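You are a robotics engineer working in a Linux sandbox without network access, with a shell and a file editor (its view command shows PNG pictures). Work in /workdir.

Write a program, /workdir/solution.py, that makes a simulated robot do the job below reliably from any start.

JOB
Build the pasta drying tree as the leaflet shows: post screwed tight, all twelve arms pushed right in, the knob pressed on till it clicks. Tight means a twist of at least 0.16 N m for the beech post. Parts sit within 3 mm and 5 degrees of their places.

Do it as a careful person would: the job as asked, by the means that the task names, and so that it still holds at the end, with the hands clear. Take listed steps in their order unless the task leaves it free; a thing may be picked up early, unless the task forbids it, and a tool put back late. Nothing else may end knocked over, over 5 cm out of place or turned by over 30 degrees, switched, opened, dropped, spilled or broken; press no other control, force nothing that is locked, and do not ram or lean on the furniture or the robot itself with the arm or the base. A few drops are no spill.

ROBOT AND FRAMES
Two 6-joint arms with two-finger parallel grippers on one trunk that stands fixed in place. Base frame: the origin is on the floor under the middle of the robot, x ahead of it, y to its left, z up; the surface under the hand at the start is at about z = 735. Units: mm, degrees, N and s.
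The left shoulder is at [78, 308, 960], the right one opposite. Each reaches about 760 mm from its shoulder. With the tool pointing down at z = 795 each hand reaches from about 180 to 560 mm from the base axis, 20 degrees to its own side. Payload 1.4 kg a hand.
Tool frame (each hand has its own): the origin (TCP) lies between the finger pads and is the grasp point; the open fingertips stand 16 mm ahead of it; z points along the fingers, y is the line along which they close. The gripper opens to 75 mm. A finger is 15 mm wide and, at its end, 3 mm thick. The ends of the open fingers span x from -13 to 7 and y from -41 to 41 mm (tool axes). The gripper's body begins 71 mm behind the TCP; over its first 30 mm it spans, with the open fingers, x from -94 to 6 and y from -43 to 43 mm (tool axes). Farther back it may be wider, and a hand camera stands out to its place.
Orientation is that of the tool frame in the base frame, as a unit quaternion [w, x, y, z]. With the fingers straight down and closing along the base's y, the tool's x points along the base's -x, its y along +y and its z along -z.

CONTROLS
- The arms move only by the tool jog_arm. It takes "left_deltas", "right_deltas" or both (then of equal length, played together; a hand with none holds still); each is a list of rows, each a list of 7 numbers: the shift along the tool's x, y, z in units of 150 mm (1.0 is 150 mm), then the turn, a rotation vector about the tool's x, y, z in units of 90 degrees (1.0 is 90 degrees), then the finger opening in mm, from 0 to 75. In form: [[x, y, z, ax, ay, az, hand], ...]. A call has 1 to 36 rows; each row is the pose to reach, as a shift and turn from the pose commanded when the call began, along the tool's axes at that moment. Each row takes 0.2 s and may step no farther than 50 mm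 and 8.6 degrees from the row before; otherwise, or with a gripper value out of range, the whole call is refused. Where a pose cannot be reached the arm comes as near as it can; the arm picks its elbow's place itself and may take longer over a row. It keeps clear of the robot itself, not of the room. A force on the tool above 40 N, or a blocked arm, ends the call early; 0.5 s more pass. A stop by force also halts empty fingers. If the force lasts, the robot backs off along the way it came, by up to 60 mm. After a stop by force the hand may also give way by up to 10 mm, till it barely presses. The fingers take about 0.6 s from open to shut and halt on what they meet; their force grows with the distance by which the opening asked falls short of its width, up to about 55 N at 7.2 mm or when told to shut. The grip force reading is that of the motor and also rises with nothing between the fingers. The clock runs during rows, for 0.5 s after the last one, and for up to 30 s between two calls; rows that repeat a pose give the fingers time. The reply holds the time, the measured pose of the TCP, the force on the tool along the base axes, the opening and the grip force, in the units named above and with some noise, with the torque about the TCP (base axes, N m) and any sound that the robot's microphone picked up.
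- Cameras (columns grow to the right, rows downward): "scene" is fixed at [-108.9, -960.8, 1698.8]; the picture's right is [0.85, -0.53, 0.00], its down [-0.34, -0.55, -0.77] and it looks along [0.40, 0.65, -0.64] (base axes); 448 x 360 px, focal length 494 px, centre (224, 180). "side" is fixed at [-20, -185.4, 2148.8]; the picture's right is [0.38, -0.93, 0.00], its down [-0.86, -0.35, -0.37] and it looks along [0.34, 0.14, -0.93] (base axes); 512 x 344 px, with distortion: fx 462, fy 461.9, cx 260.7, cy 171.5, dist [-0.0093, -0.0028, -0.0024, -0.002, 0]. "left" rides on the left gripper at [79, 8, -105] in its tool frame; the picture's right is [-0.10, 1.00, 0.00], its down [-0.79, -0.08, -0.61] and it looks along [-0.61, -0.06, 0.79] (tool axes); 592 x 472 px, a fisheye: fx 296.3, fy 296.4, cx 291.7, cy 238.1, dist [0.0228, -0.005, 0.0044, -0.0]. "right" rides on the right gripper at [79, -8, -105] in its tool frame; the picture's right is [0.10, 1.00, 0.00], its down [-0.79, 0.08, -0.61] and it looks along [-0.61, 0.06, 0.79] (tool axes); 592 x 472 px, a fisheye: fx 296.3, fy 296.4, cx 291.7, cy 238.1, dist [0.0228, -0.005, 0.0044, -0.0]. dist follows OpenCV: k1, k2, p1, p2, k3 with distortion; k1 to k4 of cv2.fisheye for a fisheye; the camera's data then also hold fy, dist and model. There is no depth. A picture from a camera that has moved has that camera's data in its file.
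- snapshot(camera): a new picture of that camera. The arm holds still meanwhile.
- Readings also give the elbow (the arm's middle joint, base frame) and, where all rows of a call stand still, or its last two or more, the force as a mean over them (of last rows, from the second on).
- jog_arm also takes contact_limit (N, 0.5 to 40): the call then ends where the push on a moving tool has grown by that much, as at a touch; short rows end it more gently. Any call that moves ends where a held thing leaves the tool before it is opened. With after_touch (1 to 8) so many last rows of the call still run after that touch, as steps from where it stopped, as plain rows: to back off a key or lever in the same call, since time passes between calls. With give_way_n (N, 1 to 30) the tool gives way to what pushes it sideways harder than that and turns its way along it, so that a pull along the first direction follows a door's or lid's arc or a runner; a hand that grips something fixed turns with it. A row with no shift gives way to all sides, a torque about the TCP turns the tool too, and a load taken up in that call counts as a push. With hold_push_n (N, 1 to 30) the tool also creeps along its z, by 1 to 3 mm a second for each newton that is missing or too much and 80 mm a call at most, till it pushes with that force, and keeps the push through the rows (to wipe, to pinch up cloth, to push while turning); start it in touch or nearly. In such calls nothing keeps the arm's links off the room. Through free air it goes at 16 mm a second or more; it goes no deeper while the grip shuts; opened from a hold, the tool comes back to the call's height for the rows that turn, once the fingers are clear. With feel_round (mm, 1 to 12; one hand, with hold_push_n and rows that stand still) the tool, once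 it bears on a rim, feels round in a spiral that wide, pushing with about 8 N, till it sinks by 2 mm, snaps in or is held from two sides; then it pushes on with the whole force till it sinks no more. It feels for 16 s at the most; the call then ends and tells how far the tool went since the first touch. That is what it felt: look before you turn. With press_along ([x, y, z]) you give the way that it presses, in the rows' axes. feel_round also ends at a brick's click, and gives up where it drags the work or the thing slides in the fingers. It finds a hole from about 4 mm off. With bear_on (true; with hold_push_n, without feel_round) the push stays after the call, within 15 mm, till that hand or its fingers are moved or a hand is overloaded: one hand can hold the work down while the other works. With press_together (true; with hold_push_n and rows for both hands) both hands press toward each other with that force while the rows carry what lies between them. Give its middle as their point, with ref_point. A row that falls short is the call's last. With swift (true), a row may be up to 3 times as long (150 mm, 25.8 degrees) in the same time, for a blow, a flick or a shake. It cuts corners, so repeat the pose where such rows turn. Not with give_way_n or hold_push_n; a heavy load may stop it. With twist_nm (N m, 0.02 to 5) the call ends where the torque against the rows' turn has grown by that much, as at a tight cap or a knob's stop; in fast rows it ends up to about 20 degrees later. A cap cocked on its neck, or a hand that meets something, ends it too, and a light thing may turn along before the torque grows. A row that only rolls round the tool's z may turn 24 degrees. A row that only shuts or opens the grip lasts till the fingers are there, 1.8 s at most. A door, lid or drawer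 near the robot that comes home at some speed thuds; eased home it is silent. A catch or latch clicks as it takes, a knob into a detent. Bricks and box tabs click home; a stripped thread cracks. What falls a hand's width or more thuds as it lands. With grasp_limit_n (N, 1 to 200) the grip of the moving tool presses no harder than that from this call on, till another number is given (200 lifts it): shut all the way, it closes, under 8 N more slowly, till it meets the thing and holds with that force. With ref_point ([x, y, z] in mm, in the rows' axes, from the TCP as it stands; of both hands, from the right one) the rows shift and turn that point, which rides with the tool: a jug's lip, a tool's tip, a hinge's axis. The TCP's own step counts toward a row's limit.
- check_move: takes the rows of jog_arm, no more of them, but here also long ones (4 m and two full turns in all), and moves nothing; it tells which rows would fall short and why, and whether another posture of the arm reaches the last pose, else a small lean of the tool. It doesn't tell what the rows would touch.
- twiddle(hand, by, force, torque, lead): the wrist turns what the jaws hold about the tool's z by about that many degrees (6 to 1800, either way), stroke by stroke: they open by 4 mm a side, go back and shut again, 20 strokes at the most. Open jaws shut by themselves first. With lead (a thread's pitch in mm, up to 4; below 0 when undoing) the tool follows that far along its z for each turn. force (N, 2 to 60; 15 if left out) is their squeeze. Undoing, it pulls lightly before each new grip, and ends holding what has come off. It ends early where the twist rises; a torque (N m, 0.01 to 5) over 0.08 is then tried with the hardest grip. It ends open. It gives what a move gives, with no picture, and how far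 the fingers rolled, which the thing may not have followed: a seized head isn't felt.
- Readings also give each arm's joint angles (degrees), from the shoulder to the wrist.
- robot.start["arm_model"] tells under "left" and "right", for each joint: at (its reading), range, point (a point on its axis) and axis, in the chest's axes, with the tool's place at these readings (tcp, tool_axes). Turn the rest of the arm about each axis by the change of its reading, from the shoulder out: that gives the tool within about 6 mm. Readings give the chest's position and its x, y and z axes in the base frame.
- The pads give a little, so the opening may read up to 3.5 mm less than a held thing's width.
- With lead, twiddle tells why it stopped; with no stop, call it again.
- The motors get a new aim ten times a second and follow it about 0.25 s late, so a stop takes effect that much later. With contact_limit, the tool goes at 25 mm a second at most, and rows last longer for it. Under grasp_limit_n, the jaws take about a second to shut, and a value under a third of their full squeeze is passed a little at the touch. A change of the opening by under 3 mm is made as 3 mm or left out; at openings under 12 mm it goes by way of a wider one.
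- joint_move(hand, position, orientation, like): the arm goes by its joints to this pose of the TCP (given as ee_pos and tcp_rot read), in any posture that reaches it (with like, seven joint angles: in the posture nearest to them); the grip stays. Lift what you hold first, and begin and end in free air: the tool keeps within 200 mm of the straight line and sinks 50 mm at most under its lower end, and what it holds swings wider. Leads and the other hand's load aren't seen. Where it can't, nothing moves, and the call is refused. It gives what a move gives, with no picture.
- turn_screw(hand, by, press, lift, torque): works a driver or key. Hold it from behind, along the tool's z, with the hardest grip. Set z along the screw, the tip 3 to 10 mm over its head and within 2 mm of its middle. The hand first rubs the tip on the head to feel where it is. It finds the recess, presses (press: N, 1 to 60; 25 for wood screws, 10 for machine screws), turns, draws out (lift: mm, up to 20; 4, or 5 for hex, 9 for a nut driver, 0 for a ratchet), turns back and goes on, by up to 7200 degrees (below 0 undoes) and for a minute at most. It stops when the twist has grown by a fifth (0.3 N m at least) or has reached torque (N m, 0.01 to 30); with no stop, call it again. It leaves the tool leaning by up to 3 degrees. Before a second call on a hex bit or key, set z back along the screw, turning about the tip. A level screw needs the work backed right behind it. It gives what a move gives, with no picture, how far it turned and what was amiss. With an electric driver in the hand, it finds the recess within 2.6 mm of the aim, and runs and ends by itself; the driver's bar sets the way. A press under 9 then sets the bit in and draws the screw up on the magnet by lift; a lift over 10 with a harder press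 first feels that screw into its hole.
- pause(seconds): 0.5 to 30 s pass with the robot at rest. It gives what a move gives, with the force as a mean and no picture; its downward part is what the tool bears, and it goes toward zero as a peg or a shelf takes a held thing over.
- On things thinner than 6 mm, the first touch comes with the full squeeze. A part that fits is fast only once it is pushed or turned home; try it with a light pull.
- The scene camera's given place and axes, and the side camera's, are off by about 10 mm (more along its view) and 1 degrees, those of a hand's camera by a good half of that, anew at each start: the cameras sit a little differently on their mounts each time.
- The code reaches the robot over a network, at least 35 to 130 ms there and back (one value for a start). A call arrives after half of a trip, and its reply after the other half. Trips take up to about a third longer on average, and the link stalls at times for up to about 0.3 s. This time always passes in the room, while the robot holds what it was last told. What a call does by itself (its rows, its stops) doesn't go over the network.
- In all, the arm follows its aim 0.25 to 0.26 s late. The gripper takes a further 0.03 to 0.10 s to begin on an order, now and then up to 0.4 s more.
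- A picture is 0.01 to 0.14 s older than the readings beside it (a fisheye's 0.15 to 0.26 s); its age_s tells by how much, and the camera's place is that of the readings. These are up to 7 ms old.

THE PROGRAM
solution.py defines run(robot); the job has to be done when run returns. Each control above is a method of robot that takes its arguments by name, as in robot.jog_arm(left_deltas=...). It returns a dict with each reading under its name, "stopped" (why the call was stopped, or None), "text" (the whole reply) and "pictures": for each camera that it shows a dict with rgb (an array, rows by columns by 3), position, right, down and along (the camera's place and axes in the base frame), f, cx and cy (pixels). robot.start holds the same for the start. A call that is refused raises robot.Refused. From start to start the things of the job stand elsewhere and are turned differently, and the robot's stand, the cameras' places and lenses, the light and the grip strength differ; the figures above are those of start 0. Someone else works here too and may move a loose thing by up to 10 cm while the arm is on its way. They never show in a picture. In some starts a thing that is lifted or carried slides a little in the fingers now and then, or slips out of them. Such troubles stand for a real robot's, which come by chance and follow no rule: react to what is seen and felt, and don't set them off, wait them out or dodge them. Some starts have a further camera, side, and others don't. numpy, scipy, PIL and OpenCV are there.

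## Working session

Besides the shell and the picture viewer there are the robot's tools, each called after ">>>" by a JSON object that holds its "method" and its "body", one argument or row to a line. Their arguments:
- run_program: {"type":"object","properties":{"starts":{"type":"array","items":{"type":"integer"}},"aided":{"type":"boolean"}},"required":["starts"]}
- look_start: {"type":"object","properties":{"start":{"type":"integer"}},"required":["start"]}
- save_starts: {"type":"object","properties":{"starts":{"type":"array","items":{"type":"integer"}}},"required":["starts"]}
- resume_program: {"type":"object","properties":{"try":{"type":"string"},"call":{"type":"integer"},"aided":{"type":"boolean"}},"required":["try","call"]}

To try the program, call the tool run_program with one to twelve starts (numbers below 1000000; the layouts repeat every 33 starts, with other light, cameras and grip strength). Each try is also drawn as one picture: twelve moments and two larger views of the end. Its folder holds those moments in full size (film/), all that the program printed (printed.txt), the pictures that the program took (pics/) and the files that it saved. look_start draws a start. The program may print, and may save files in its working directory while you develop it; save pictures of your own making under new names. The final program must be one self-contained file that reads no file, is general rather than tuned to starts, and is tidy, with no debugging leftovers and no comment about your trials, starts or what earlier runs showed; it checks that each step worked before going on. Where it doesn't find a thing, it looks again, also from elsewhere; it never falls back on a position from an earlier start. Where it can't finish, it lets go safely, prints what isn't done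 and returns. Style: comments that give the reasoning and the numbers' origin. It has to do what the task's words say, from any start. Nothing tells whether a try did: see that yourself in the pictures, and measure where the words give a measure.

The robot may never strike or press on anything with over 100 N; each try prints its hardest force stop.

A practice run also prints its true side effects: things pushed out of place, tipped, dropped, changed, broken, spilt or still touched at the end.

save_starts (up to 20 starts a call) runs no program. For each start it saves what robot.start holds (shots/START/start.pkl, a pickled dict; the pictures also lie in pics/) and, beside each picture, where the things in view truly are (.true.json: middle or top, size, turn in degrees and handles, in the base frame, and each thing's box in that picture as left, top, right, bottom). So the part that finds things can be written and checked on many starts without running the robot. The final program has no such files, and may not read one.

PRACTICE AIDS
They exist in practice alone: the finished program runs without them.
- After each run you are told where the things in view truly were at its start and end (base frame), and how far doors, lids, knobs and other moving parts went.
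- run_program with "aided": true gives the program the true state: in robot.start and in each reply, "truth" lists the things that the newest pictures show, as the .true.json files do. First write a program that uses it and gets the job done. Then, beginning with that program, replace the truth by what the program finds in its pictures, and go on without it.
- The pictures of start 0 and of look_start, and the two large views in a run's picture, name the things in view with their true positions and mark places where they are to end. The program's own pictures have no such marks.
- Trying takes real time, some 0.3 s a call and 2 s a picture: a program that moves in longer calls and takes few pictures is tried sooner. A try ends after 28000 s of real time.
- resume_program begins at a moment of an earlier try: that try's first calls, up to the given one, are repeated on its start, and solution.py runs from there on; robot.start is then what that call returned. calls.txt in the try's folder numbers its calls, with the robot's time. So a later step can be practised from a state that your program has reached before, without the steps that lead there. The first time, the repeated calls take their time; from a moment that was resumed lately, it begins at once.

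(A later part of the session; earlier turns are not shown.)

```bash
cd /workdir; cat > summ.py <<'E'
import json,glob,pickle,os
for s in range(33):
    if not os.path.exists(f'shots/{s}'): continue
    th={}
    for f in glob.glob(f'shots/{s}/pics/*.true.json'):
        for t in json.load(open(f))['things']:
            th[(t['name'],tuple(t['centre']))]=t
    st=pickle.load(open(f'shots/{s}/start.pkl','rb'))
    print('==',s,list(st['pictures']),'L',st['left_ee_pos'],'R',st['right_ee_pos'],st['chest position'])
    dw=[t for t in th.values() if t['name']=='dowel arm']
    for t in th.values():
        if t['name']!='dowel arm': print('   ',t['name'],t['centre'],t['size'],t['yaw'],t['tilt'],t['foot_top_z'])
    g={}
    for t in dw: g.setdefault(t['yaw'],[]).append(t['centre'])
    import numpy as np
    print('    dowels',[(y,len(c),np.mean(c,0).round().tolist()) for y,c in g.items()],dw[0]['size'])
E
python3 summ.py
```

```text
== 0 ['scene', 'right', 'left', 'side'] L [288.4, 419.6, 1006.5] R [346.2, -190.1, 958.2] [-0.0, -0.1, 960.0]
    marble foot [317.0, -64.0, 752.0] [150.0, 150.0, 35.0] 160.0 0 [735.0, 770.0]
    beech post [346.0, 97.0, 766.0] [44.0, 44.0, 250.0] -48.0 95 [732.0, 800.0]
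    red top knob [336.0, -198.0, 751.0] [32.0, 32.0, 45.0] -110.0 88 [734.0, 768.0]
    arm holder [454.0, -403.0, 746.0] [224.0, 112.0, 22.0] -93.0 0 [735.0, 757.0]
    dowels [(-27.0, 6, [564.0, 275.0, 757.0]), (-3.0, 6, [454.0, -403.0, 757.0])] [150.0, 12.0, 12.0]
== 1 ['scene', 'right', 'left', 'side'] L [268.9, 449.7, 956.8] R [251.4, -474.4, 1020.7] [0.1, -0.1, 959.9]
    marble foot [568.0, -23.0, 752.0] [150.0, 150.0, 35.0] 178.0 0 [735.0, 770.0]
    beech post [384.0, 99.0, 768.0] [44.0, 44.0, 250.0] -45.0 85 [734.0, 801.0]
    red top knob [417.0, -95.0, 751.0] [32.0, 32.0, 45.0] 121.0 88 [734.0, 768.0]
    arm holder [550.0, 305.0, 746.0] [224.0, 112.0, 22.0] -90.0 0 [735.0, 757.0]
    dowels [(0.0, 12, [550.0, 0.0, 757.0])] [150.0, 12.0, 12.0]
== 2 ['scene', 'right', 'left', 'side'] L [295.0, 404.4, 956.8] R [294.7, -262.9, 1002.5] [-0.1, -0.0, 959.9]
    marble foot [415.0, -137.0, 752.0] [150.0, 150.0, 35.0] -5.0 0 [735.0, 770.0]
    beech post [422.0, 88.0, 757.0] [44.0, 44.0, 250.0] -170.0 90 [728.0, 786.0]
    red top knob [246.0, -135.0, 757.0] [32.0, 32.0, 45.0] -82.0 0 [735.0, 780.0]
    arm holder [413.0, -391.0, 746.0] [224.0, 112.0, 22.0] -76.0 0 [735.0, 757.0]
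    dowels [(-13.0, 5, [537.0, 256.0, 757.0]), (-14.0, 1, [512.0, 144.0, 757.0]), (14.0, 6, [413.0, -392.0, 757.0])] [150.0, 12.0, 12.0]
== 3 ['scene', 'right', 'left', 'side'] L [356.8, 167.9, 958.3] R [255.3, -95.1, 1004.9] [-0.0, -0.1, 960.1]
    marble foot [465.0, -9.0, 752.0] [150.0, 150.0, 35.0] -140.0 0 [735.0, 770.0]
    beech post [336.0, 72.0, 757.0] [44.0, 44.0, 250.0] 96.0 90 [732.0, 782.0]
    red top knob [259.0, -54.0, 751.0] [32.0, 32.0, 45.0] -123.0 88 [734.0, 768.0]
    post holder [222.0, 207.0, 746.0] [80.0, 70.0, 22.0] -98.0 0 [735.0, 757.0]
    dowels [(-24.0, 6, [518.0, 371.0, 757.0]), (-10.0, 6, [330.0, -295.0, 757.0])] [150.0, 12.0, 12.0]
== 4 ['scene', 'right', 'left', 'side'] L [259.8, 466.9, 957.5] R [261.4, -459.4, 957.4] [-0.1, -0.1, 960.1]
    marble foot [468.0, 10.0, 752.0] [150.0, 150.0, 35.0] -9.0 0 [735.0, 770.0]
    beech post [485.0, 180.0, 757.0] [44.0, 44.0, 250.0] 36.0 90 [727.0, 787.0]
    red top knob [438.0, -146.0, 751.0] [32.0, 32.0, 45.0] 141.0 88 [734.0, 768.0]
    arm holder [535.0, 342.0, 746.0] [224.0, 112.0, 22.0] -85.0 0 [735.0, 757.0]
    dowels [(5.0, 6, [536.0, 342.0, 757.0]), (-7.0, 6, [582.0, -260.0, 757.0])] [150.0, 12.0, 12.0]
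== 5 ['scene', 'right', 'left', 'side'] L [320.2, 525.9, 957.7] R [308.8, -125.8, 988.2] [-0.0, -0.0, 959.8]
    marble foot [428.0, 3.0, 752.0] [150.0, 150.0, 35.0] 0.0 0 [735.0, 770.0]
    beech post [309.0, 168.0, 872.0] [44.0, 44.0, 250.0] -103.0 0 [747.0, 997.0]
    red top knob [281.0, -80.0, 757.0] [32.0, 32.0, 45.0] -117.0 0 [735.0, 780.0]
    arm holder [357.0, -269.0, 746.0] [224.0, 112.0, 22.0] -73.0 0 [735.0, 757.0]
    dowels [(-13.0, 6, [577.0, 372.0, 757.0]), (17.0, 6, [357.0, -269.0, 757.0])] [150.0, 12.0, 12.0]
== 6 ['scene', 'right', 'left', 'side'] L [255.5, 471.8, 1019.4] R [300.2, -146.0, 997.4] [-0.1, 0.0, 959.9]
    marble foot [386.0, 37.0, 752.0] [150.0, 150.0, 35.0] 96.0 0 [735.0, 770.0]
    beech post [319.0, 168.0, 766.0] [44.0, 44.0, 250.0] 18.0 95 [734.0, 799.0]
    red top knob [320.0, -104.0, 751.0] [32.0, 32.0, 45.0] -24.0 88 [734.0, 768.0]
    arm holder [429.0, -300.0, 746.0] [224.0, 112.0, 22.0] -124.0 0 [735.0, 757.0]
    dowels [(-16.0, 6, [506.0, 382.0, 757.0]), (-34.0, 6, [429.0, -300.0, 757.0])] [150.0, 12.0, 12.0]
== 7 ['scene', 'right', 'left', 'side'] L [304.3, 140.6, 1015.0] R [356.7, -168.8, 958.6] [0.0, 0.0, 960.0]
    marble foot [479.0, 44.0, 752.0] [150.0, 150.0, 35.0] 122.0 0 [735.0, 770.0]
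    beech post [304.0, 78.0, 757.0] [44.0, 44.0, 250.0] -71.0 90 [727.0, 787.0]
    red top knob [320.0, -165.0, 751.0] [32.0, 32.0, 45.0] 153.0 88 [734.0, 768.0]
    arm holder [328.0, -338.0, 746.0] [224.0, 112.0, 22.0] -83.0 0 [735.0, 757.0]
    dowels [(4.0, 6, [439.0, 337.0, 757.0]), (7.0, 6, [328.0, -338.0, 757.0])] [150.0, 12.0, 12.0]
== 8 ['scene', 'right', 'left', 'side'] L [290.0, 164.7, 1027.5] R [261.1, -77.8, 1013.1] [-0.1, -0.1, 960.1]
    marble foot [281.0, 75.0, 752.0] [150.0, 150.0, 35.0] 84.0 0 [735.0, 770.0]
    beech post [322.0, 314.0, 757.0] [44.0, 44.0, 250.0] 40.0 90 [726.0, 788.0]
    red top knob [399.0, -69.0, 751.0] [32.0, 32.0, 45.0] 113.0 88 [734.0, 768.0]
    post holder [250.0, 283.0, 746.0] [80.0, 70.0, 22.0] -89.0 0 [735.0, 757.0]
    dowels [(1.0, 5, [408.0, 460.0, 757.0]), (2.0, 1, [425.0, 347.0, 757.0]), (16.0, 6, [369.0, -240.0, 757.0])] [150.0, 12.0, 12.0]
== 9 ['scene', 'right', 'left', 'side'] L [278.0, 437.6, 1000.0] R [344.0, -196.6, 979.2] [-0.1, -0.1, 960.1]
    marble foot [627.0, 13.0, 752.0] [150.0, 150.0, 35.0] -5.0 0 [735.0, 770.0]
    beech post [461.0, 110.0, 757.0] [44.0, 44.0, 250.0] 46.0 90 [734.0, 780.0]
    red top knob [397.0, -198.0, 751.0] [32.0, 32.0, 45.0] 49.0 88 [734.0, 768.0]
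    arm holder [467.0, -377.0, 746.0] [224.0, 112.0, 22.0] -101.0 0 [735.0, 757.0]
    dowels [(7.0, 6, [515.0, 258.0, 757.0]), (-11.0, 6, [467.0, -377.0, 757.0])] [150.0, 12.0, 12.0]
== 10 ['scene', 'right', 'left', 'side'] L [322.5, 227.1, 979.6] R [291.6, -410.6, 956.9] [-0.0, -0.0, 960.3]
    marble foot [599.0, 165.0, 752.0] [150.0, 150.0, 35.0] -52.0 0 [735.0, 770.0]
    beech post [434.0, 298.0, 757.0] [44.0, 44.0, 250.0] 6.0 90 [734.0, 780.0]
    red top knob [349.0, 34.0, 751.0] [32.0, 32.0, 45.0] -126.0 88 [734.0, 768.0]
    post holder [356.0, 313.0, 746.0] [80.0, 70.0, 22.0] -100.0 0 [735.0, 757.0]
    dowels [(-10.0, 6, [540.0, 440.0, 757.0]), (3.0, 6, [499.0, -142.0, 757.0])] [150.0, 12.0, 12.0]
== 11 ['scene', 'right', 'left', 'side'] L [348.2, 187.6, 958.3] R [314.6, -112.0, 958.7] [-0.0, 0.1, 960.1]
    marble foot [486.0, 90.0, 752.0] [150.0, 150.0, 35.0] -95.0 0 [735.0, 770.0]
    beech post [249.0, 94.0, 766.0] [44.0, 44.0, 250.0] -54.0 85 [734.0, 798.0]
    red top knob [273.0, -101.0, 751.0] [32.0, 32.0, 45.0] -137.0 88 [734.0, 768.0]
    post holder [237.0, 162.0, 746.0] [80.0, 70.0, 22.0] -100.0 0 [735.0, 757.0]
    dowels [(-6.0, 6, [276.0, 369.0, 757.0]), (-15.0, 6, [390.0, -295.0, 757.0])] [150.0, 12.0, 12.0]
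== 12 ['scene', 'right', 'left', 'side'] L [262.6, 463.1, 957.8] R [258.8, -463.5, 957.1] [0.1, 0.2, 960.0]
    marble foot [563.0, -10.0, 752.0] [150.0, 150.0, 35.0] -20.0 0 [735.0, 770.0]
    beech post [495.0, 147.0, 763.0] [44.0, 44.0, 250.0] -56.0 87 [733.0, 792.0]
    red top knob [363.0, -36.0, 751.0] [32.0, 32.0, 45.0] 12.0 88 [734.0, 768.0]
    arm holder [446.0, -239.0, 746.0] [224.0, 112.0, 22.0] -92.0 0 [735.0, 757.0]
    dowels [(-6.0, 6, [538.0, 312.0, 757.0]), (-2.0, 6, [446.0, -239.0, 757.0])] [150.0, 12.0, 12.0]
== 13 ['scene', 'right', 'left', 'side'] L [290.3, 413.0, 956.5] R [358.2, -249.4, 958.4] [-0.1, 0.1, 960.1]
    marble foot [565.0, -69.0, 752.0] [150.0, 150.0, 35.0] -115.0 0 [735.0, 770.0]
    beech post [432.0, 59.0, 757.0] [44.0, 44.0, 250.0] 3.0 90 [727.0, 788.0]
    red top knob [335.0, -172.0, 751.0] [32.0, 32.0, 45.0] 152.0 88 [734.0, 768.0]
    arm holder [393.0, -384.0, 746.0] [224.0, 112.0, 22.0] -52.0 0 [735.0, 757.0]
    dowels [(-15.0, 5, [541.0, 185.0, 757.0]), (-14.0, 1, [526.0, 118.0, 757.0]), (38.0, 6, [393.0, -384.0, 757.0])] [150.0, 12.0, 12.0]
== 14 ['scene', 'right', 'left', 'side'] L [286.6, 170.5, 1006.7] R [324.6, -77.4, 958.3] [0.1, -0.3, 960.1]
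    marble foot [498.0, 97.0, 752.0] [150.0, 150.0, 35.0] -5.0 0 [735.0, 770.0]
    beech post [297.0, 180.0, 757.0] [44.0, 44.0, 250.0] -165.0 90 [735.0, 779.0]
    red top knob [211.0, -65.0, 751.0] [32.0, 32.0, 45.0] -44.0 88 [734.0, 768.0]
    post holder [234.0, 168.0, 746.0] [80.0, 70.0, 22.0] -92.0 0 [735.0, 757.0]
    dowels [(-2.0, 6, [400.0, 316.0, 757.0]), (-16.0, 6, [281.0, -237.0, 757.0])] [150.0, 12.0, 12.0]
== 15 ['scene', 'right', 'left', 'side'] L [261.8, 462.5, 957.0] R [261.7, -463.4, 990.9] [0.0, -0.2, 959.7]
    marble foot [562.0, 49.0, 752.0] [150.0, 150.0, 35.0] 132.0 0 [735.0, 770.0]
    beech post [411.0, 91.0, 769.0] [44.0, 44.0, 250.0] 121.0 90 [744.0, 794.0]
    red top knob [556.0, -155.0, 751.0] [32.0, 32.0, 45.0] -142.0 88 [734.0, 768.0]
    arm holder [469.0, -329.0, 746.0] [224.0, 112.0, 22.0] -122.0 0 [735.0, 757.0]
    dowels [(5.0, 6, [519.0, 345.0, 757.0]), (-32.0, 6, [469.0, -329.0, 757.0])] [150.0, 12.0, 12.0]
== 16 ['scene', 'right', 'left', 'side'] L [300.6, 396.3, 989.0] R [310.4, -301.9, 1030.1] [0.0, 0.0, 959.8]
    marble foot [476.0, -109.0, 752.0] [150.0, 150.0, 35.0] 7.0 0 [735.0, 770.0]
    beech post [337.0, 103.0, 767.0] [44.0, 44.0, 250.0] -5.0 85 [733.0, 801.0]
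    red top knob [465.0, -245.0, 751.0] [32.0, 32.0, 45.0] 109.0 88 [734.0, 768.0]
    arm holder [382.0, -438.0, 746.0] [224.0, 112.0, 22.0] -100.0 0 [735.0, 757.0]
    dowels [(-23.0, 6, [492.0, 206.0, 757.0]), (-10.0, 6, [382.0, -438.0, 757.0])] [150.0, 12.0, 12.0]
== 17 ['scene', 'right', 'left', 'side'] L [310.3, 541.7, 959.8] R [321.7, -93.8, 958.4] [-0.2, 0.1, 960.1]
    marble foot [527.0, 117.0, 752.0] [150.0, 150.0, 35.0] 2.0 0 [735.0, 770.0]
    beech post [351.0, 216.0, 872.0] [44.0, 44.0, 250.0] -109.0 0 [747.0, 997.0]
    red top knob [437.0, -91.0, 751.0] [32.0, 32.0, 45.0] 116.0 88 [734.0, 768.0]
    arm holder [497.0, -285.0, 746.0] [224.0, 112.0, 22.0] -57.0 0 [735.0, 757.0]
    dowels [(26.0, 6, [564.0, 359.0, 757.0]), (33.0, 6, [498.0, -285.0, 757.0])] [150.0, 12.0, 12.0]
== 18 ['scene', 'right', 'left', 'side'] L [288.3, 416.7, 957.2] R [277.6, -574.6, 959.1] [-0.1, 0.0, 960.1]
    marble foot [535.0, -108.0, 752.0] [150.0, 150.0, 35.0] -167.0 0 [735.0, 770.0]
    beech post [385.0, 66.0, 872.0] [44.0, 44.0, 250.0] -86.0 0 [747.0, 997.0]
    red top knob [320.0, -114.0, 751.0] [32.0, 32.0, 45.0] 173.0 88 [734.0, 768.0]
    arm holder [399.0, 266.0, 746.0] [224.0, 112.0, 22.0] -91.0 0 [735.0, 757.0]
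    dowels [(-1.0, 6, [398.0, 266.0, 757.0]), (-24.0, 6, [470.0, -372.0, 757.0])] [150.0, 12.0, 12.0]
== 19 ['scene', 'right', 'left', 'side'] L [238.2, 491.4, 957.8] R [269.4, -49.3, 1001.4] [0.0, 0.1, 960.0]
    marble foot [514.0, 117.0, 752.0] [150.0, 150.0, 35.0] 98.0 0 [735.0, 770.0]
    beech post [459.0, 262.0, 757.0] [44.0, 44.0, 250.0] 64.0 90 [726.0, 788.0]
    red top knob [421.0, -56.0, 751.0] [32.0, 32.0, 45.0] 18.0 88 [734.0, 768.0]
    arm holder [499.0, 409.0, 746.0] [224.0, 112.0, 22.0] -81.0 0 [735.0, 757.0]
    dowels [(9.0, 6, [499.0, 409.0, 757.0]), (21.0, 6, [360.0, -264.0, 757.0])] [150.0, 12.0, 12.0]
== 20 ['scene', 'right', 'left', 'side'] L [355.7, 174.2, 958.2] R [258.3, -91.4, 1007.3] [-0.0, -0.1, 960.1]
    marble foot [330.0, 113.0, 752.0] [150.0, 150.0, 35.0] -102.0 0 [735.0, 770.0]
    beech post [391.0, 229.0, 757.0] [44.0, 44.0, 250.0] -75.0 90 [732.0, 782.0]
    red top knob [334.0, -88.0, 751.0] [32.0, 32.0, 45.0] -166.0 88 [734.0, 768.0]
    post holder [322.0, 285.0, 746.0] [80.0, 70.0, 22.0] -103.0 0 [735.0, 757.0]
    dowels [(-14.0, 6, [517.0, 391.0, 757.0]), (35.0, 6, [406.0, -272.0, 757.0])] [150.0, 12.0, 12.0]
== 21 ['scene', 'right', 'left', 'side'] L [254.5, 472.3, 1021.0] R [309.5, -126.5, 958.7] [0.1, -0.0, 959.9]
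    marble foot [513.0, 29.0, 752.0] [150.0, 150.0, 35.0] -143.0 0 [735.0, 770.0]
    beech post [306.0, 121.0, 767.0] [44.0, 44.0, 250.0] -25.0 85 [732.0, 803.0]
    red top knob [300.0, -205.0, 751.0] [32.0, 32.0, 45.0] 41.0 88 [734.0, 768.0]
    arm holder [442.0, -218.0, 746.0] [224.0, 112.0, 22.0] -69.0 0 [735.0, 757.0]
    dowels [(37.0, 6, [503.0, 320.0, 757.0]), (21.0, 6, [442.0, -218.0, 757.0])] [150.0, 12.0, 12.0]
== 22 ['scene', 'right', 'left', 'side'] L [288.4, 416.9, 956.7] R [355.0, -269.2, 958.3] [0.1, -0.1, 960.1]
    marble foot [476.0, -67.0, 752.0] [150.0, 150.0, 35.0] 82.0 0 [735.0, 770.0]
    beech post [280.0, -74.0, 768.0] [44.0, 44.0, 250.0] -163.0 85 [731.0, 804.0]
    red top knob [439.0, -210.0, 751.0] [32.0, 32.0, 45.0] -110.0 88 [734.0, 768.0]
    arm holder [450.0, -379.0, 746.0] [224.0, 112.0, 22.0] -81.0 0 [735.0, 757.0]
    dowels [(16.0, 6, [511.0, 216.0, 757.0]), (9.0, 6, [450.0, -379.0, 757.0])] [150.0, 12.0, 12.0]
== 23 ['scene', 'right', 'left', 'side'] L [290.5, 413.7, 990.6] R [337.4, -205.7, 958.3] [0.1, -0.1, 960.0]
    marble foot [475.0, -70.0, 752.0] [150.0, 150.0, 35.0] 134.0 0 [735.0, 770.0]
    beech post [345.0, 41.0, 757.0] [44.0, 44.0, 250.0] 19.0 90 [727.0, 787.0]
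    red top knob [316.0, -140.0, 751.0] [32.0, 32.0, 45.0] 31.0 88 [734.0, 768.0]
    arm holder [394.0, -328.0, 746.0] [224.0, 112.0, 22.0] -90.0 0 [735.0, 757.0]
    dowels [(-2.0, 6, [434.0, 182.0, 757.0]), (0.0, 6, [394.0, -328.0, 757.0])] [150.0, 12.0, 12.0]
== 24 ['scene', 'right', 'left', 'side'] L [259.8, 463.4, 956.2] R [311.9, -116.6, 958.8] [-0.1, -0.0, 960.1]
    marble foot [530.0, 16.0, 752.0] [150.0, 150.0, 35.0] -176.0 0 [735.0, 770.0]
    beech post [339.0, 36.0, 757.0] [44.0, 44.0, 250.0] 106.0 90 [730.0, 784.0]
    red top knob [334.0, -127.0, 751.0] [32.0, 32.0, 45.0] 28.0 88 [734.0, 768.0]
    arm holder [473.0, -304.0, 746.0] [224.0, 112.0, 22.0] -87.0 0 [735.0, 757.0]
    dowels [(27.0, 6, [570.0, 364.0, 757.0]), (3.0, 6, [473.0, -304.0, 757.0])] [150.0, 12.0, 12.0]
== 25 ['scene', 'right', 'left', 'side'] L [284.0, 430.3, 958.0] R [346.4, -188.8, 958.5] [-0.1, -0.0, 960.0]
    marble foot [501.0, -62.0, 752.0] [150.0, 150.0, 35.0] 162.0 0 [735.0, 770.0]
    beech post [294.0, 78.0, 768.0] [44.0, 44.0, 250.0] -25.0 95 [731.0, 804.0]
    red top knob [310.0, -104.0, 751.0] [32.0, 32.0, 45.0] -156.0 88 [734.0, 768.0]
    arm holder [501.0, -331.0, 746.0] [224.0, 112.0, 22.0] -51.0 0 [735.0, 757.0]
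    dowels [(-10.0, 6, [562.0, 210.0, 757.0]), (39.0, 6, [501.0, -330.0, 757.0])] [150.0, 12.0, 12.0]
== 26 ['scene', 'right', 'left', 'side'] L [304.0, 140.8, 958.2] R [352.0, -178.6, 958.6] [-0.1, 0.0, 960.1]
    marble foot [472.0, -29.0, 752.0] [150.0, 150.0, 35.0] 86.0 0 [735.0, 770.0]
    beech post [419.0, 165.0, 764.0] [44.0, 44.0, 250.0] -7.0 86 [734.0, 794.0]
    red top knob [246.0, -66.0, 751.0] [32.0, 32.0, 45.0] -159.0 88 [734.0, 768.0]
    post holder [311.0, 143.0, 746.0] [80.0, 70.0, 22.0] -69.0 0 [735.0, 757.0]
    dowels [(2.0, 6, [284.0, 308.0, 757.0]), (-37.0, 6, [450.0, -287.0, 757.0])] [150.0, 12.0, 12.0]
== 27 ['scene', 'right', 'left', 'side'] L [309.4, 125.9, 958.5] R [318.3, -100.2, 958.6] [0.1, -0.1, 959.8]
    marble foot [557.0, 35.0, 752.0] [150.0, 150.0, 35.0] 94.0 0 [735.0, 770.0]
    beech post [397.0, 156.0, 757.0] [44.0, 44.0, 250.0] 39.0 90 [730.0, 784.0]
    red top knob [227.0, -100.0, 751.0] [32.0, 32.0, 45.0] -61.0 88 [734.0, 768.0]
    post holder [346.0, 90.0, 746.0] [80.0, 70.0, 22.0] -73.0 0 [735.0, 757.0]
    dowels [(17.0, 6, [454.0, 286.0, 757.0]), (-13.0, 6, [448.0, -252.0, 757.0])] [150.0, 12.0, 12.0]
== 28 ['scene', 'right', 'left', 'side'] L [272.8, 28.3, 958.2] R [303.1, -253.1, 958.3] [0.1, -0.2, 960.3]
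    marble foot [496.0, -86.0, 752.0] [150.0, 150.0, 35.0] 77.0 0 [735.0, 770.0]
    beech post [349.0, -67.0, 757.0] [44.0, 44.0, 250.0] -57.0 90 [728.0, 786.0]
    red top knob [326.0, -194.0, 751.0] [32.0, 32.0, 45.0] 3.0 88 [734.0, 768.0]
    post holder [277.0, 19.0, 746.0] [80.0, 70.0, 22.0] -87.0 0 [735.0, 757.0]
    dowels [(-26.0, 6, [366.0, 234.0, 757.0]), (16.0, 6, [367.0, -377.0, 757.0])] [150.0, 12.0, 12.0]
== 29 ['scene', 'right', 'left', 'side'] L [288.5, 422.2, 956.8] R [286.5, -171.2, 1023.6] [-0.1, 0.0, 960.2]
    marble foot [558.0, -99.0, 752.0] [150.0, 150.0, 35.0] -110.0 0 [735.0, 770.0]
    beech post [518.0, 119.0, 763.0] [44.0, 44.0, 250.0] 79.0 93 [731.0, 795.0]
    red top knob [389.0, -184.0, 751.0] [32.0, 32.0, 45.0] 109.0 88 [734.0, 768.0]
    arm holder [527.0, 264.0, 746.0] [224.0, 112.0, 22.0] -83.0 0 [735.0, 757.0]
    dowels [(7.0, 6, [527.0, 264.0, 757.0]), (-30.0, 6, [443.0, -390.0, 757.0])] [150.0, 12.0, 12.0]
== 30 ['scene', 'right', 'left', 'side'] L [234.1, 490.1, 1022.9] R [284.6, -433.0, 978.9] [-0.0, -0.0, 960.0]
    marble foot [324.0, 87.0, 752.0] [150.0, 150.0, 35.0] -13.0 0 [735.0, 770.0]
    beech post [421.0, 303.0, 768.0] [44.0, 44.0, 250.0] -64.0 85 [734.0, 801.0]
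    red top knob [501.0, -39.0, 751.0] [32.0, 32.0, 45.0] 69.0 88 [734.0, 768.0]
    arm holder [440.0, -227.0, 746.0] [224.0, 112.0, 22.0] -99.0 0 [735.0, 757.0]
    dowels [(-17.0, 6, [576.0, 414.0, 757.0]), (-9.0, 6, [440.0, -227.0, 757.0])] [150.0, 12.0, 12.0]
== 31 ['scene', 'right', 'left', 'side'] L [319.4, 97.7, 958.4] R [346.5, -189.1, 958.2] [0.0, -0.0, 960.0]
    marble foot [338.0, -18.0, 752.0] [150.0, 150.0, 35.0] -105.0 0 [735.0, 770.0]
    beech post [421.0, 158.0, 763.0] [44.0, 44.0, 250.0] 4.0 87 [734.0, 793.0]
    red top knob [333.0, -154.0, 757.0] [32.0, 32.0, 45.0] -114.0 0 [735.0, 780.0]
    post holder [292.0, 147.0, 746.0] [80.0, 70.0, 22.0] -81.0 0 [735.0, 757.0]
    dowels [(9.0, 6, [425.0, 326.0, 757.0]), (13.0, 6, [400.0, -332.0, 757.0])] [150.0, 12.0, 12.0]
== 32 ['scene', 'right', 'left', 'side'] L [257.0, 461.8, 1003.9] R [352.1, -178.3, 958.4] [0.1, 0.1, 959.9]
    marble foot [563.0, 14.0, 752.0] [150.0, 150.0, 35.0] 14.0 0 [735.0, 770.0]
    beech post [483.0, 215.0, 760.0] [44.0, 44.0, 250.0] 70.0 92 [726.0, 795.0]
    red top knob [413.0, 40.0, 751.0] [32.0, 32.0, 45.0] 163.0 88 [734.0, 768.0]
    arm holder [464.0, -280.0, 746.0] [224.0, 112.0, 22.0] -116.0 0 [735.0, 757.0]
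    dowels [(5.0, 6, [508.0, 358.0, 757.0]), (-26.0, 6, [464.0, -280.0, 757.0])] [150.0, 12.0, 12.0]
```

```bash
cd /workdir; python3 -c "
from PIL import Image, ImageDraw
for k,rng in enumerate([range(0,12),range(12,24),range(24,33)]):
    W=Image.new('RGB',(512*3,344*4))
    for i,s in enumerate(rng):
        im=Image.open(f'shots/{s}/pics/000_side.png').convert('RGB'); ImageDraw.Draw(im).text((5,5),str(s),fill=(255,0,0))
        W.paste(im,((i%3)*512,(i//3)*344))
    W.save(f'v/side{k}.png')
"
```

```text
(no output)
```

View /workdir/v/side0.png

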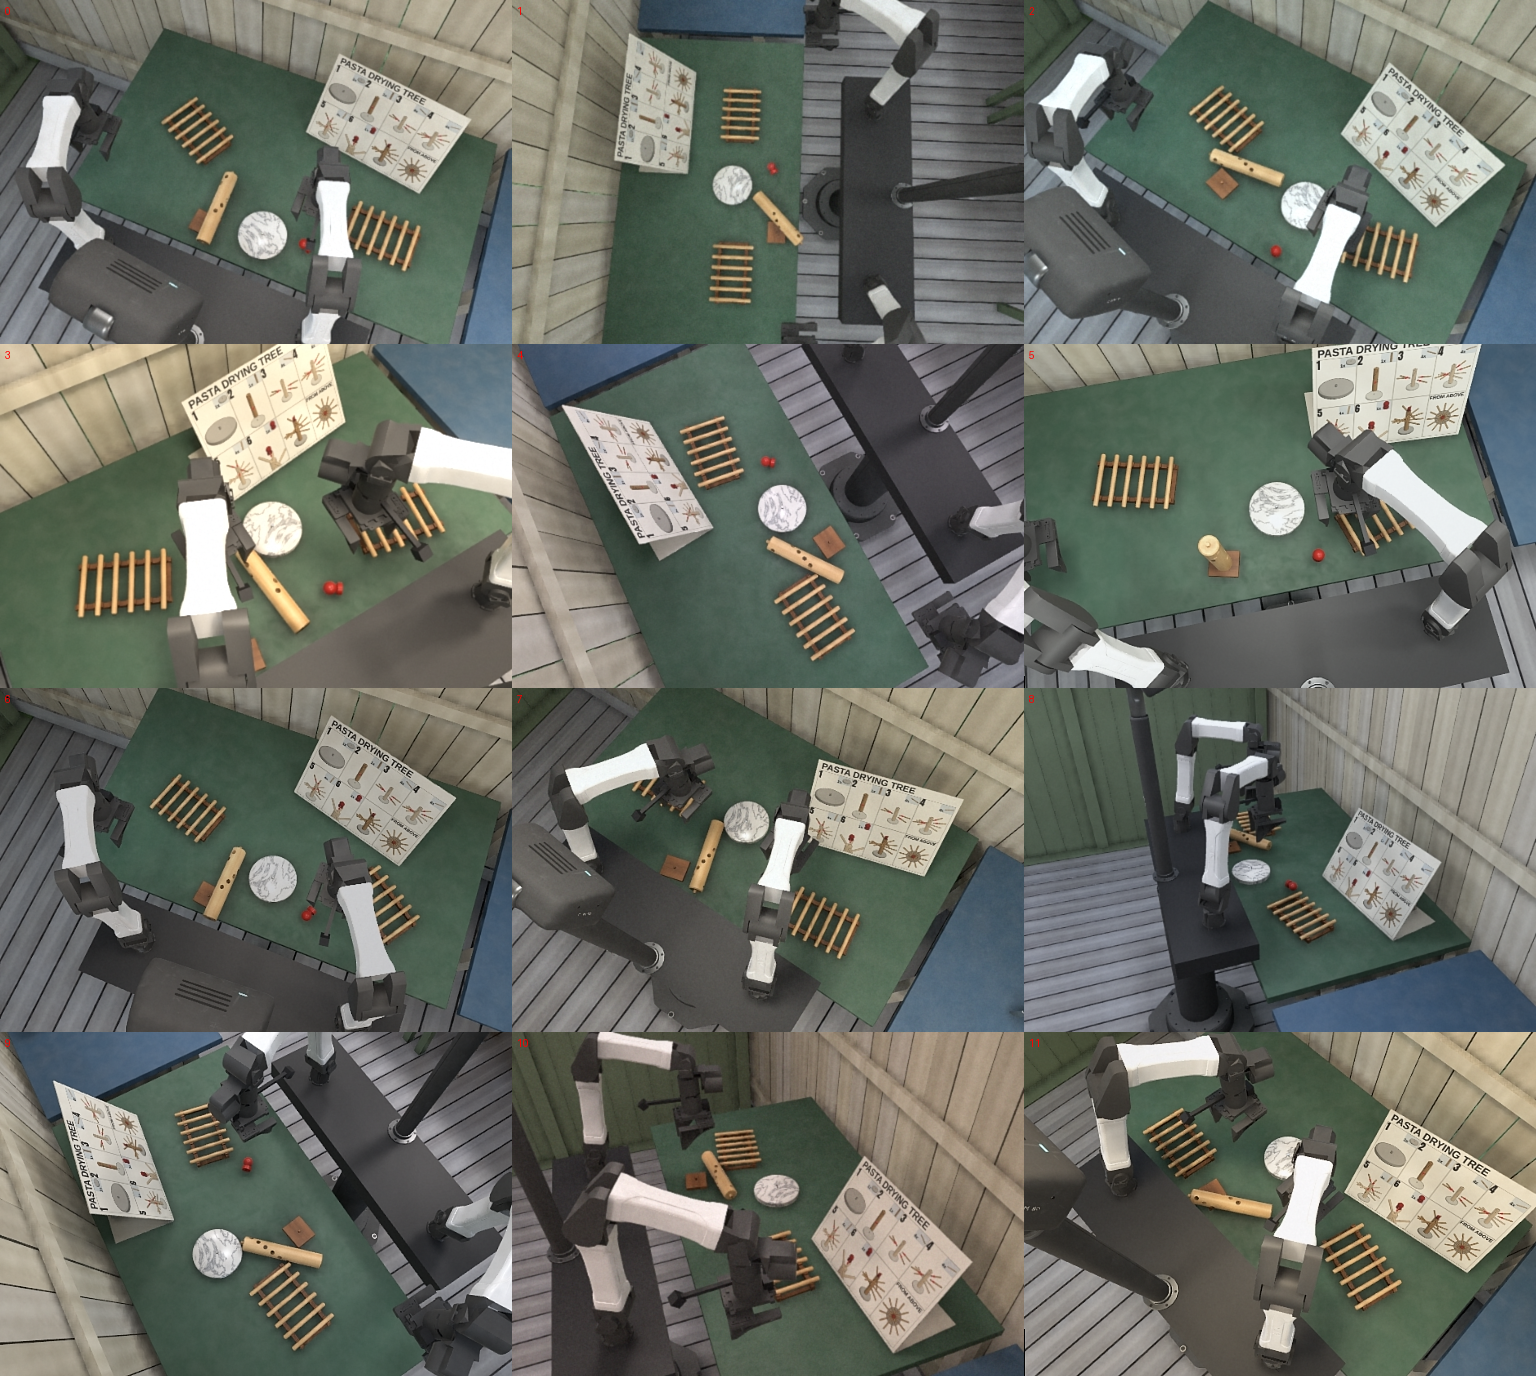

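View /workdir/v/side1.png

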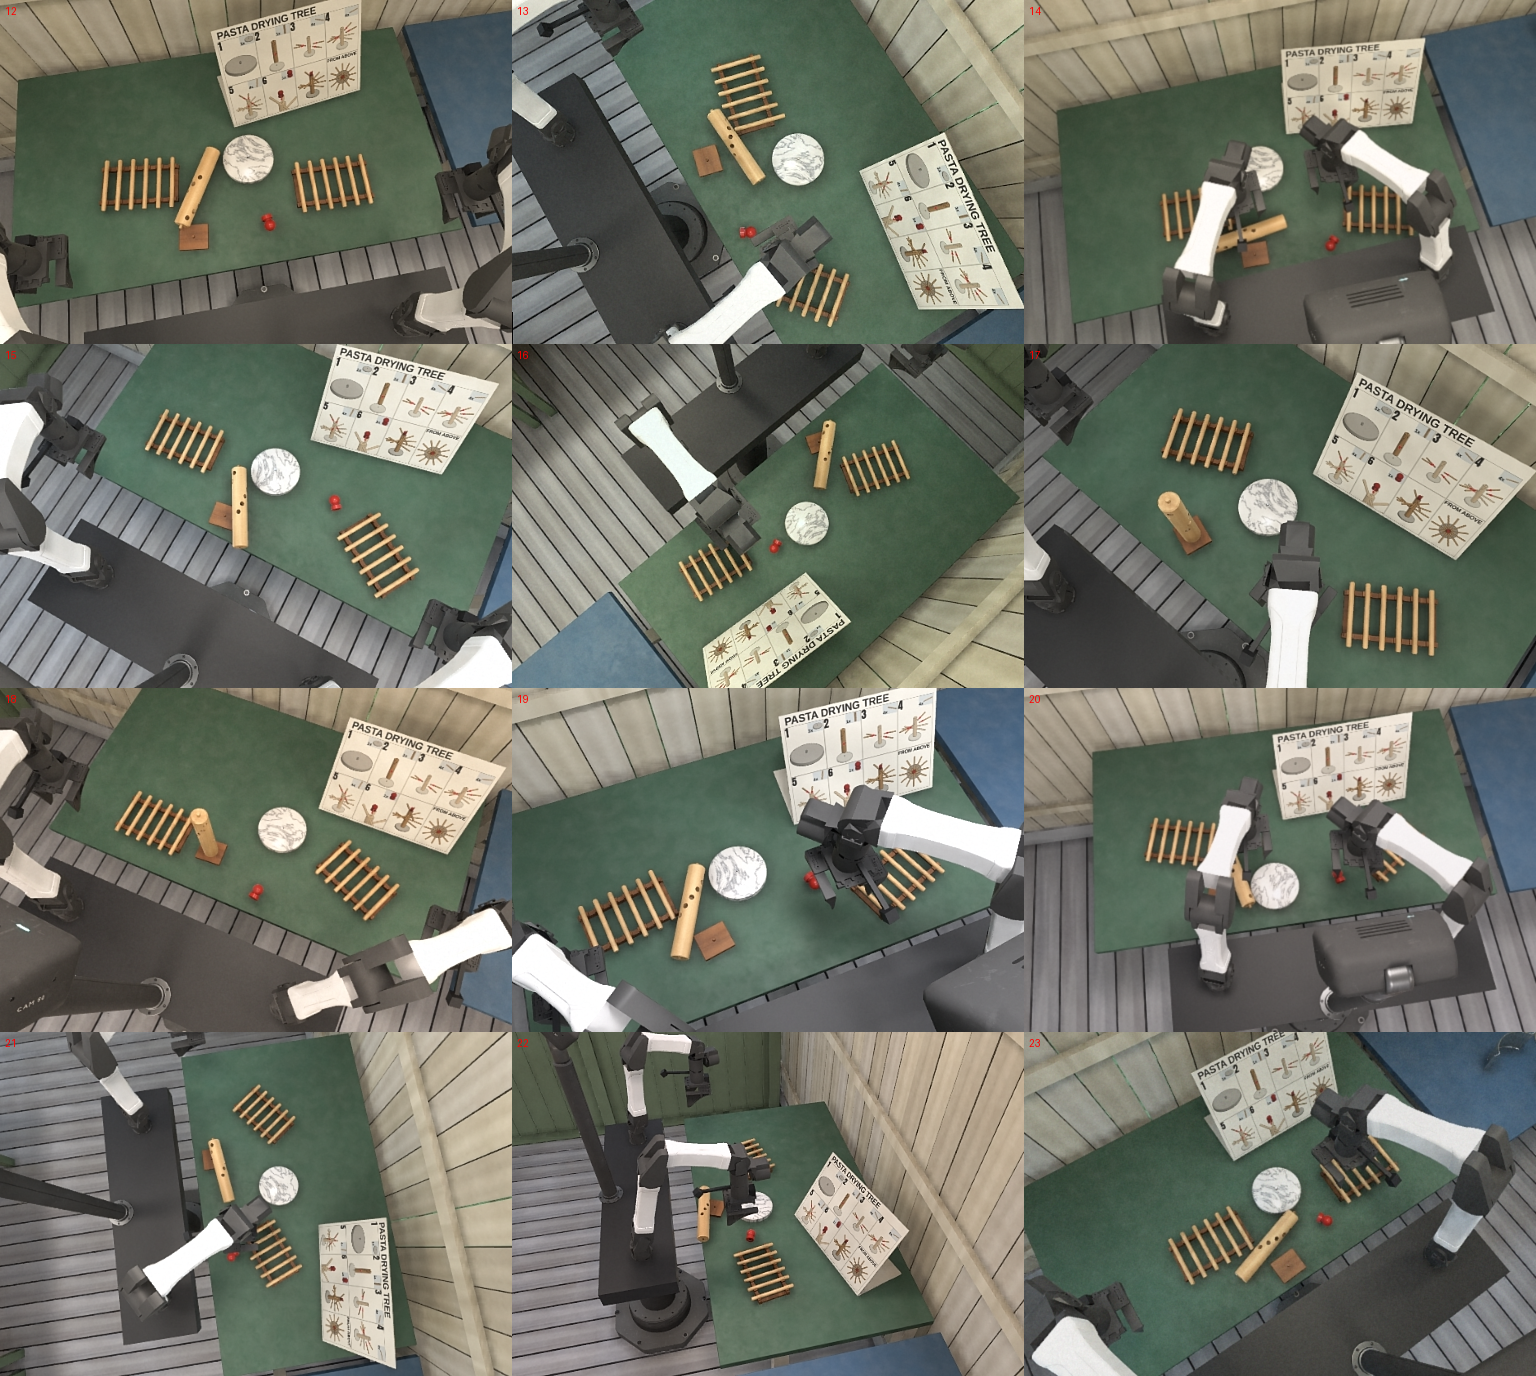

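```bash
cd /workdir; cat > kin.py <<'E'
import numpy as np, pickle
from scipy.spatial.transform import Rotation as Rot
def rotv(v): return Rot.from_rotvec(v).as_matrix()
class Kin:
    def __init__(s,m,chest=(0,0,960.)):
        idx=[0,1,3,4,5,6]
        s.at=np.array(m['at'])[idx]; s.rng=np.array(m['range'])[idx]
        s.pt=np.array(m['point'])[idx]+chest; s.ax=np.array(m['axis'])[idx]
        s.ax/=np.linalg.norm(s.ax,axis=1)[:,None]
        s.tcp=np.array(m['tcp'])+chest; s.R=Rot.from_matrix(np.array(m['tool_axes']).T).as_matrix()
    def fk(s,q,full=False):
        R=np.eye(3); t=np.zeros(3); P=[];A=[]
        for i in range(6):
            P.append(R@s.pt[i]+t); A.append(R@s.ax[i])
            Ri=rotv(s.ax[i]*np.radians(q[i]-s.at[i]))
            t=t+R@(s.pt[i]-Ri@s.pt[i]); R=R@Ri
        if full: return R@s.tcp+t,R@s.R,np.array(P),np.array(A)
        return R@s.tcp+t,R@s.R
    def ik(s,p,R,q0=None,it=60):
        q=np.array(s.at if q0 is None else q0,float)
        for k in range(it):
            pp,RR,P,A=s.fk(q,True)
            e=np.r_[p-pp,200*Rot.from_matrix(R@RR.T).as_rotvec()]
            if np.linalg.norm(e)<0.05: break
            J=np.vstack([np.cross(A,pp-P).T,200*A.T])
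            dq=J.T@np.linalg.solve(J@J.T+25*np.eye(6),e)
            dq*=min(1,0.4/np.abs(dq).max())
            q=np.clip(q+np.degrees(dq),s.rng[:,0],s.rng[:,1])
        return q,np.linalg.norm(e)
if __name__=='__main__':
    st=pickle.load(open('shots/0/start.pkl','rb'))
    K={h:Kin(st['arm_model'][h]) for h in('left','right')}
    for s in range(1,6):
        t=pickle.load(open(f'shots/{s}/start.pkl','rb'))
        for h in K:
            q=np.array(t[h+'_joint angles'])[[0,1,3,4,5,6]]
            p,R=K[h].fk(q); w=t[h+'_tcp_rot']
            print(h,(p-t[h+'_ee_pos']).round(1),np.degrees((Rot.from_matrix(R)*Rot.from_quat(w[1:]+w[:1]).inv()).as_rotvec()).round(2))
    for h in K:
        p,R,P,A=K[h].fk([0,0,90,90,90,0],True); print(h,p.round(1),R.round(3),P.round(1),A.round(3),sep='\n')
    D=np.diag([-1.,1,-1])
    print('down reach')
    for z in (750,800,900,950,1000,1020,1040,1060,1080,1100):
        ok=[r for r in range(100,700,10) if K['left'].ik(np.array([60+r,300,z]),D,[0,20,90,70,90,0])[1]<0.5]
        print(z,ok[:1],ok[-1:],len(ok))
E
python3 kin.py
```

```text
left [-0.4 -0.1  0.1] [-0.06  0.17 -0.05]
right [-0.  -0.2  0.1] [ 0.01  0.07 -0.04]
left [0.2 0.1 0.4] [ 0.02 -0.15  0.07]
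right [ 0.1  0.  -0.2] [-0.03  0.02 -0.03]
left [-0.4 -0.6  0.4] [-0.05 -0.01 -0.06]
right [-0.2 -0.   0.3] [ 0.09 -0.13 -0.03]
left [-0.  -0.1  0.1] [-0.01  0.05 -0.05]
right [0.1 0.1 0.1] [-0.09  0.09  0.13]
left [ 0.   0.3 -0.3] [ 0.05 -0.03 -0.03]
right [-0.2 -0.   0.1] [-0.06 -0.   -0.04]
left
[ 281.1  300.  1043.7]
[[-1.  0.  0.]
 [ 0.  1.  0.]
 [-0.  0. -1.]]
[[  60.   300.   919.1]
 [  80.   299.9  960. ]
 [  80.   299.9 1224. ]
 [ 325.   300.  1284. ]
 [ 364.5  300.  1210. ]
 [ 325.   300.  1174.7]]
[[ 0.  0. -1.]
 [ 0.  1.  0.]
 [ 0.  1.  0.]
 [ 0.  1. -0.]
 [ 1. -0. -0.]
 [-0. -0.  1.]]
right
[ 281.  -300.  1043.7]
[[-1. -0.  0.]
 [-0.  1. -0.]
 [-0. -0. -1.]]
[[  60.  -300.   919.1]
 [  80.  -300.   960. ]
 [  80.  -300.  1224. ]
 [ 324.9 -300.  1284. ]
 [ 364.5 -300.  1210.1]
 [ 325.  -300.  1174.7]]
[[ 0.  0.  1.]
 [-0.  1.  0.]
 [-0.  1.  0.]
 [-0.  1.  0.]
 [-1. -0. -0.]
 [ 0. -0. -1.]]
down reach
750 [100] [490] 40
800 [100] [480] 39
900 [100] [450] 36
950 [100] [410] 32
1000 [100] [350] 26
1020 [140] [310] 18
1040 [] [] 0
1060 [] [] 0
1080 [] [] 0
1100 [] [] 0
```

```bash
cd /workdir; cat > solution.py <<'E'
import numpy as np, time, os, sys
from scipy.spatial.transform import Rotation as Rot
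def pose(r,h):
    w=r[h+'_tcp_rot']; return np.array(r[h+'_ee_pos']),Rot.from_quat([w[1],w[2],w[3],w[0]]).as_matrix()
def run(robot):
    print([a for a in dir(robot) if not a.startswith('_')])
    r=robot.start
    print(r.get('truth'))
    t=time.time()
    r=robot.jog_arm(right_deltas=[[0,0,0.1*i,0,0,0,75] for i in range(1,5)])
    print(time.time()-t, r['text'], r.keys(), r['pictures'].keys())
    t=time.time()
    r=robot.jog_arm(right_deltas=[[0,0,0,0,0,0,75]]*3)
    print(time.time()-t, r['text'], r.keys(), r['pictures'].keys())
    t=time.time()
    r=robot.snapshot(camera='right')
    print(time.time()-t, r['text'], r.keys(), r['pictures'].keys())
    t=time.time()
    r=robot.check_move(right_deltas=[[0,0,-2,0,0,0,75],[-2,0,-2,0,0,0,75]])
    print(time.time()-t, r)
    t=time.time()
    r=robot.pause(seconds=0.5)
    print(time.time()-t, r)
    t=time.time()
    r=robot.joint_move(hand='right',position=[380,-100,860],orientation=[0,0,1,0])
    print(time.time()-t, r)
    r=robot.snapshot(camera='right')
    r=robot.jog_arm(right_deltas=[[0,0,0,0,0,0,0]]*3)
    print(time.time()-t, r['text'])
    r=robot.snapshot(camera='right')
    r=robot.jog_arm(right_deltas=[[0,0,0,0,0,0,30]]*3)
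    print(time.time()-t, r['text'])
    r=robot.snapshot(camera='right')
    r=robot.twiddle(hand='right',by=90,force=10,lead=1.25,torque=0.2)
    print(time.time()-t, r)
E
```

```text
(no output)
```

>>> {"method": "run_program", "body": {
  "starts": [0],
  "aided": true
}}

```text
start 0: the program ran to its end; ended at 12 s after 12 calls; force stops 0; side effects: none; picture: runs/003_start0/film.png
truly, at the start (base frame, mm): marble foot middle [317.0, -64.0, 752.0], turned 160.0 degrees; dowel arm middle [607.0, 360.0, 757.0], turned -27.0 degrees; dowel arm middle [590.0, 326.0, 757.0], turned -27.0 degrees; dowel arm middle [573.0, 292.0, 757.0], turned -27.0 degrees; dowel arm middle [556.0, 258.0, 757.0], turned -27.0 degrees; dowel arm middle [539.0, 224.0, 757.0], turned -27.0 degrees; dowel arm middle [522.0, 190.0, 757.0], turned -27.0 degrees; dowel arm middle [458.0, -308.0, 757.0], turned -3.0 degrees; dowel arm middle [456.0, -346.0, 757.0], turned -3.0 degrees; dowel arm middle [455.0, -384.0, 757.0], turned -3.0 degrees; dowel arm middle [453.0, -422.0, 757.0], turned -3.0 degrees; dowel arm middle [451.0, -460.0, 757.0], turned -3.0 degrees; dowel arm middle [449.0, -498.0, 757.0], turned -3.0 degrees; beech post middle [346.0, 97.0, 766.0], turned -48.0 degrees; red top knob middle [336.0, -198.0, 751.0], turned -110.0 degrees; arm holder middle [454.0, -403.0, 746.0], turned -93.0 degrees
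truly, at the end (base frame, mm): marble foot middle [317.0, -64.0, 752.0], turned 160.0 degrees; dowel arm middle [607.0, 360.0, 757.0], turned -27.0 degrees; dowel arm middle [590.0, 326.0, 757.0], turned -27.0 degrees; dowel arm middle [573.0, 292.0, 757.0], turned -27.0 degrees; dowel arm middle [556.0, 258.0, 757.0], turned -27.0 degrees; dowel arm middle [539.0, 224.0, 757.0], turned -27.0 degrees; dowel arm middle [522.0, 190.0, 757.0], turned -27.0 degrees; dowel arm middle [458.0, -308.0, 757.0], turned -3.0 degrees; dowel arm middle [456.0, -346.0, 757.0], turned -3.0 degrees; dowel arm middle [455.0, -384.0, 757.0], turned -3.0 degrees; dowel arm middle [453.0, -422.0, 757.0], turned -3.0 degrees; dowel arm middle [451.0, -460.0, 757.0], turned -3.0 degrees; dowel arm middle [449.0, -498.0, 757.0], turned -3.0 degrees; beech post middle [346.0, 97.0, 766.0], turned -48.0 degrees; red top knob middle [336.0, -198.0, 751.0], turned -110.0 degrees; post holder middle [283.0, 117.0, 746.0], turned -94.0 degrees
.7, 35.7, 0.0, 85.0, 59.2, 90.0, 28.7], 'right_elbow': [213.0, -216.0, 1174.1], 'chest position': [-0.0, -0.1, 960.0], 'chest axes': [[1.0, 0.0, 0.0], [0.0, 1.0, 0.0], [0.0, 0.0, 1.0]], 'fingers rolled': 0.0, 'strokes': 0, 'truth': [{'name': 'marble foot', 'centre': [317.0, -64.0, 752.0], 'size': [150.0, 150.0, 35.0], 'yaw': 160.0, 'tilt': 0, 'foot_top_z': [735.0, 770.0]}, {'name': 'dowel arm', 'centre': [607.0, 360.0, 757.0], 'size': [150.0, 12.0, 12.0], 'yaw': -27.0, 'tilt': 0, 'foot_top_z': [751.0, 763.0]}, {'name': 'dowel arm', 'centre': [590.0, 326.0, 757.0], 'size': [150.0, 12.0, 12.0], 'yaw': -27.0, 'tilt': 0, 'foot_top_z': [751.0, 763.0]}, {'name': 'dowel arm', 'centre': [573.0, 292.0, 757.0], 'size': [150.0, 12.0, 12.0], 'yaw': -27.0, 'tilt': 0,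 'foot_top_z': [751.0, 763.0]}, {'name': 'dowel arm', 'centre': [556.0, 258.0, 757.0], 'size': [150.0, 12.0, 12.0], 'yaw': -27.0, 'tilt': 0, 'foot_top_z': [751.0, 763.0]}, {'name': 'dowel arm', 'centre': [539.0, 224.0, 757.0], 'size': [150.0, 12.0, 12.0], 'yaw': -27.0, 'tilt': 0, 'foot_top_z': [751.0, 763.0]}, {'name': 'dowel arm', 'centre': [522.0, 190.0, 757.0], 'size': [150.0, 12.0, 12.0], 'yaw': -27.0, 'tilt': 0, 'foot_top_z': [751.0, 763.0]}, {'name': 'dowel arm', 'centre': [458.0, -308.0, 757.0], 'size': [150.0, 12.0, 12.0], 'yaw': -3.0, 'tilt': 0, 'foot_top_z': [751.0, 763.0]}, {'name': 'dowel arm', 'centre': [456.0, -346.0, 757.0], 'size': [150.0, 12.0, 12.0], 'yaw': -3.0, 'tilt': 0, 'foot_top_z': [751.0, 763.0]}, {'name': 'dowel arm', 'centre': [455.0, -384.0, 757.0], 'size': [150.0, 12.0, 12.0], 'yaw': -3.0, 'tilt': 0, 'foot_top_z': [751.0, 763.0]}, {'name': 'dowel arm', 'centre': [453.0, -422.0, 757.0], 'size': [150.0, 12.0, 12.0], 'yaw': -3.0, 'tilt': 0, 'foot_top_z': [751.0, 763.0]}, {'name': 'dowel arm', 'centre': [451.0, -460.0, 757.0], 'size': [150.0, 12.0, 12.0], 'yaw': -3.0, 'tilt': 0, 'foot_top_z': [751.0, 763.0]}, {'name': 'dowel arm', 'centre': [449.0, -498.0, 757.0], 'size': [150.0, 12.0, 12.0], 'yaw': -3.0, 'tilt': 0, 'foot_top_z': [751.0, 763.0]}, {'name': 'beech post', 'centre': [346.0, 97.0, 766.0], 'size': [44.0, 44.0, 250.0], 'yaw': -48.0, 'tilt': 95, 'foot_top_z': [732.0, 800.0]}, {'name': 'red top knob', 'centre': [336.0, -198.0, 751.0], 'size': [32.0, 32.0, 45.0], 'yaw': -110.0, 'tilt': 88, 'foot_top_z': [734.0, 768.0]}, {'name': 'post holder', 'centre': [283.0, 117.0, 746.0], 'size': [80.0, 70.0, 22.0], 'yaw': -94.0, 'tilt': 0, 'foot_top_z': [735.0, 757.0]}], 'pictures': {}}
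```

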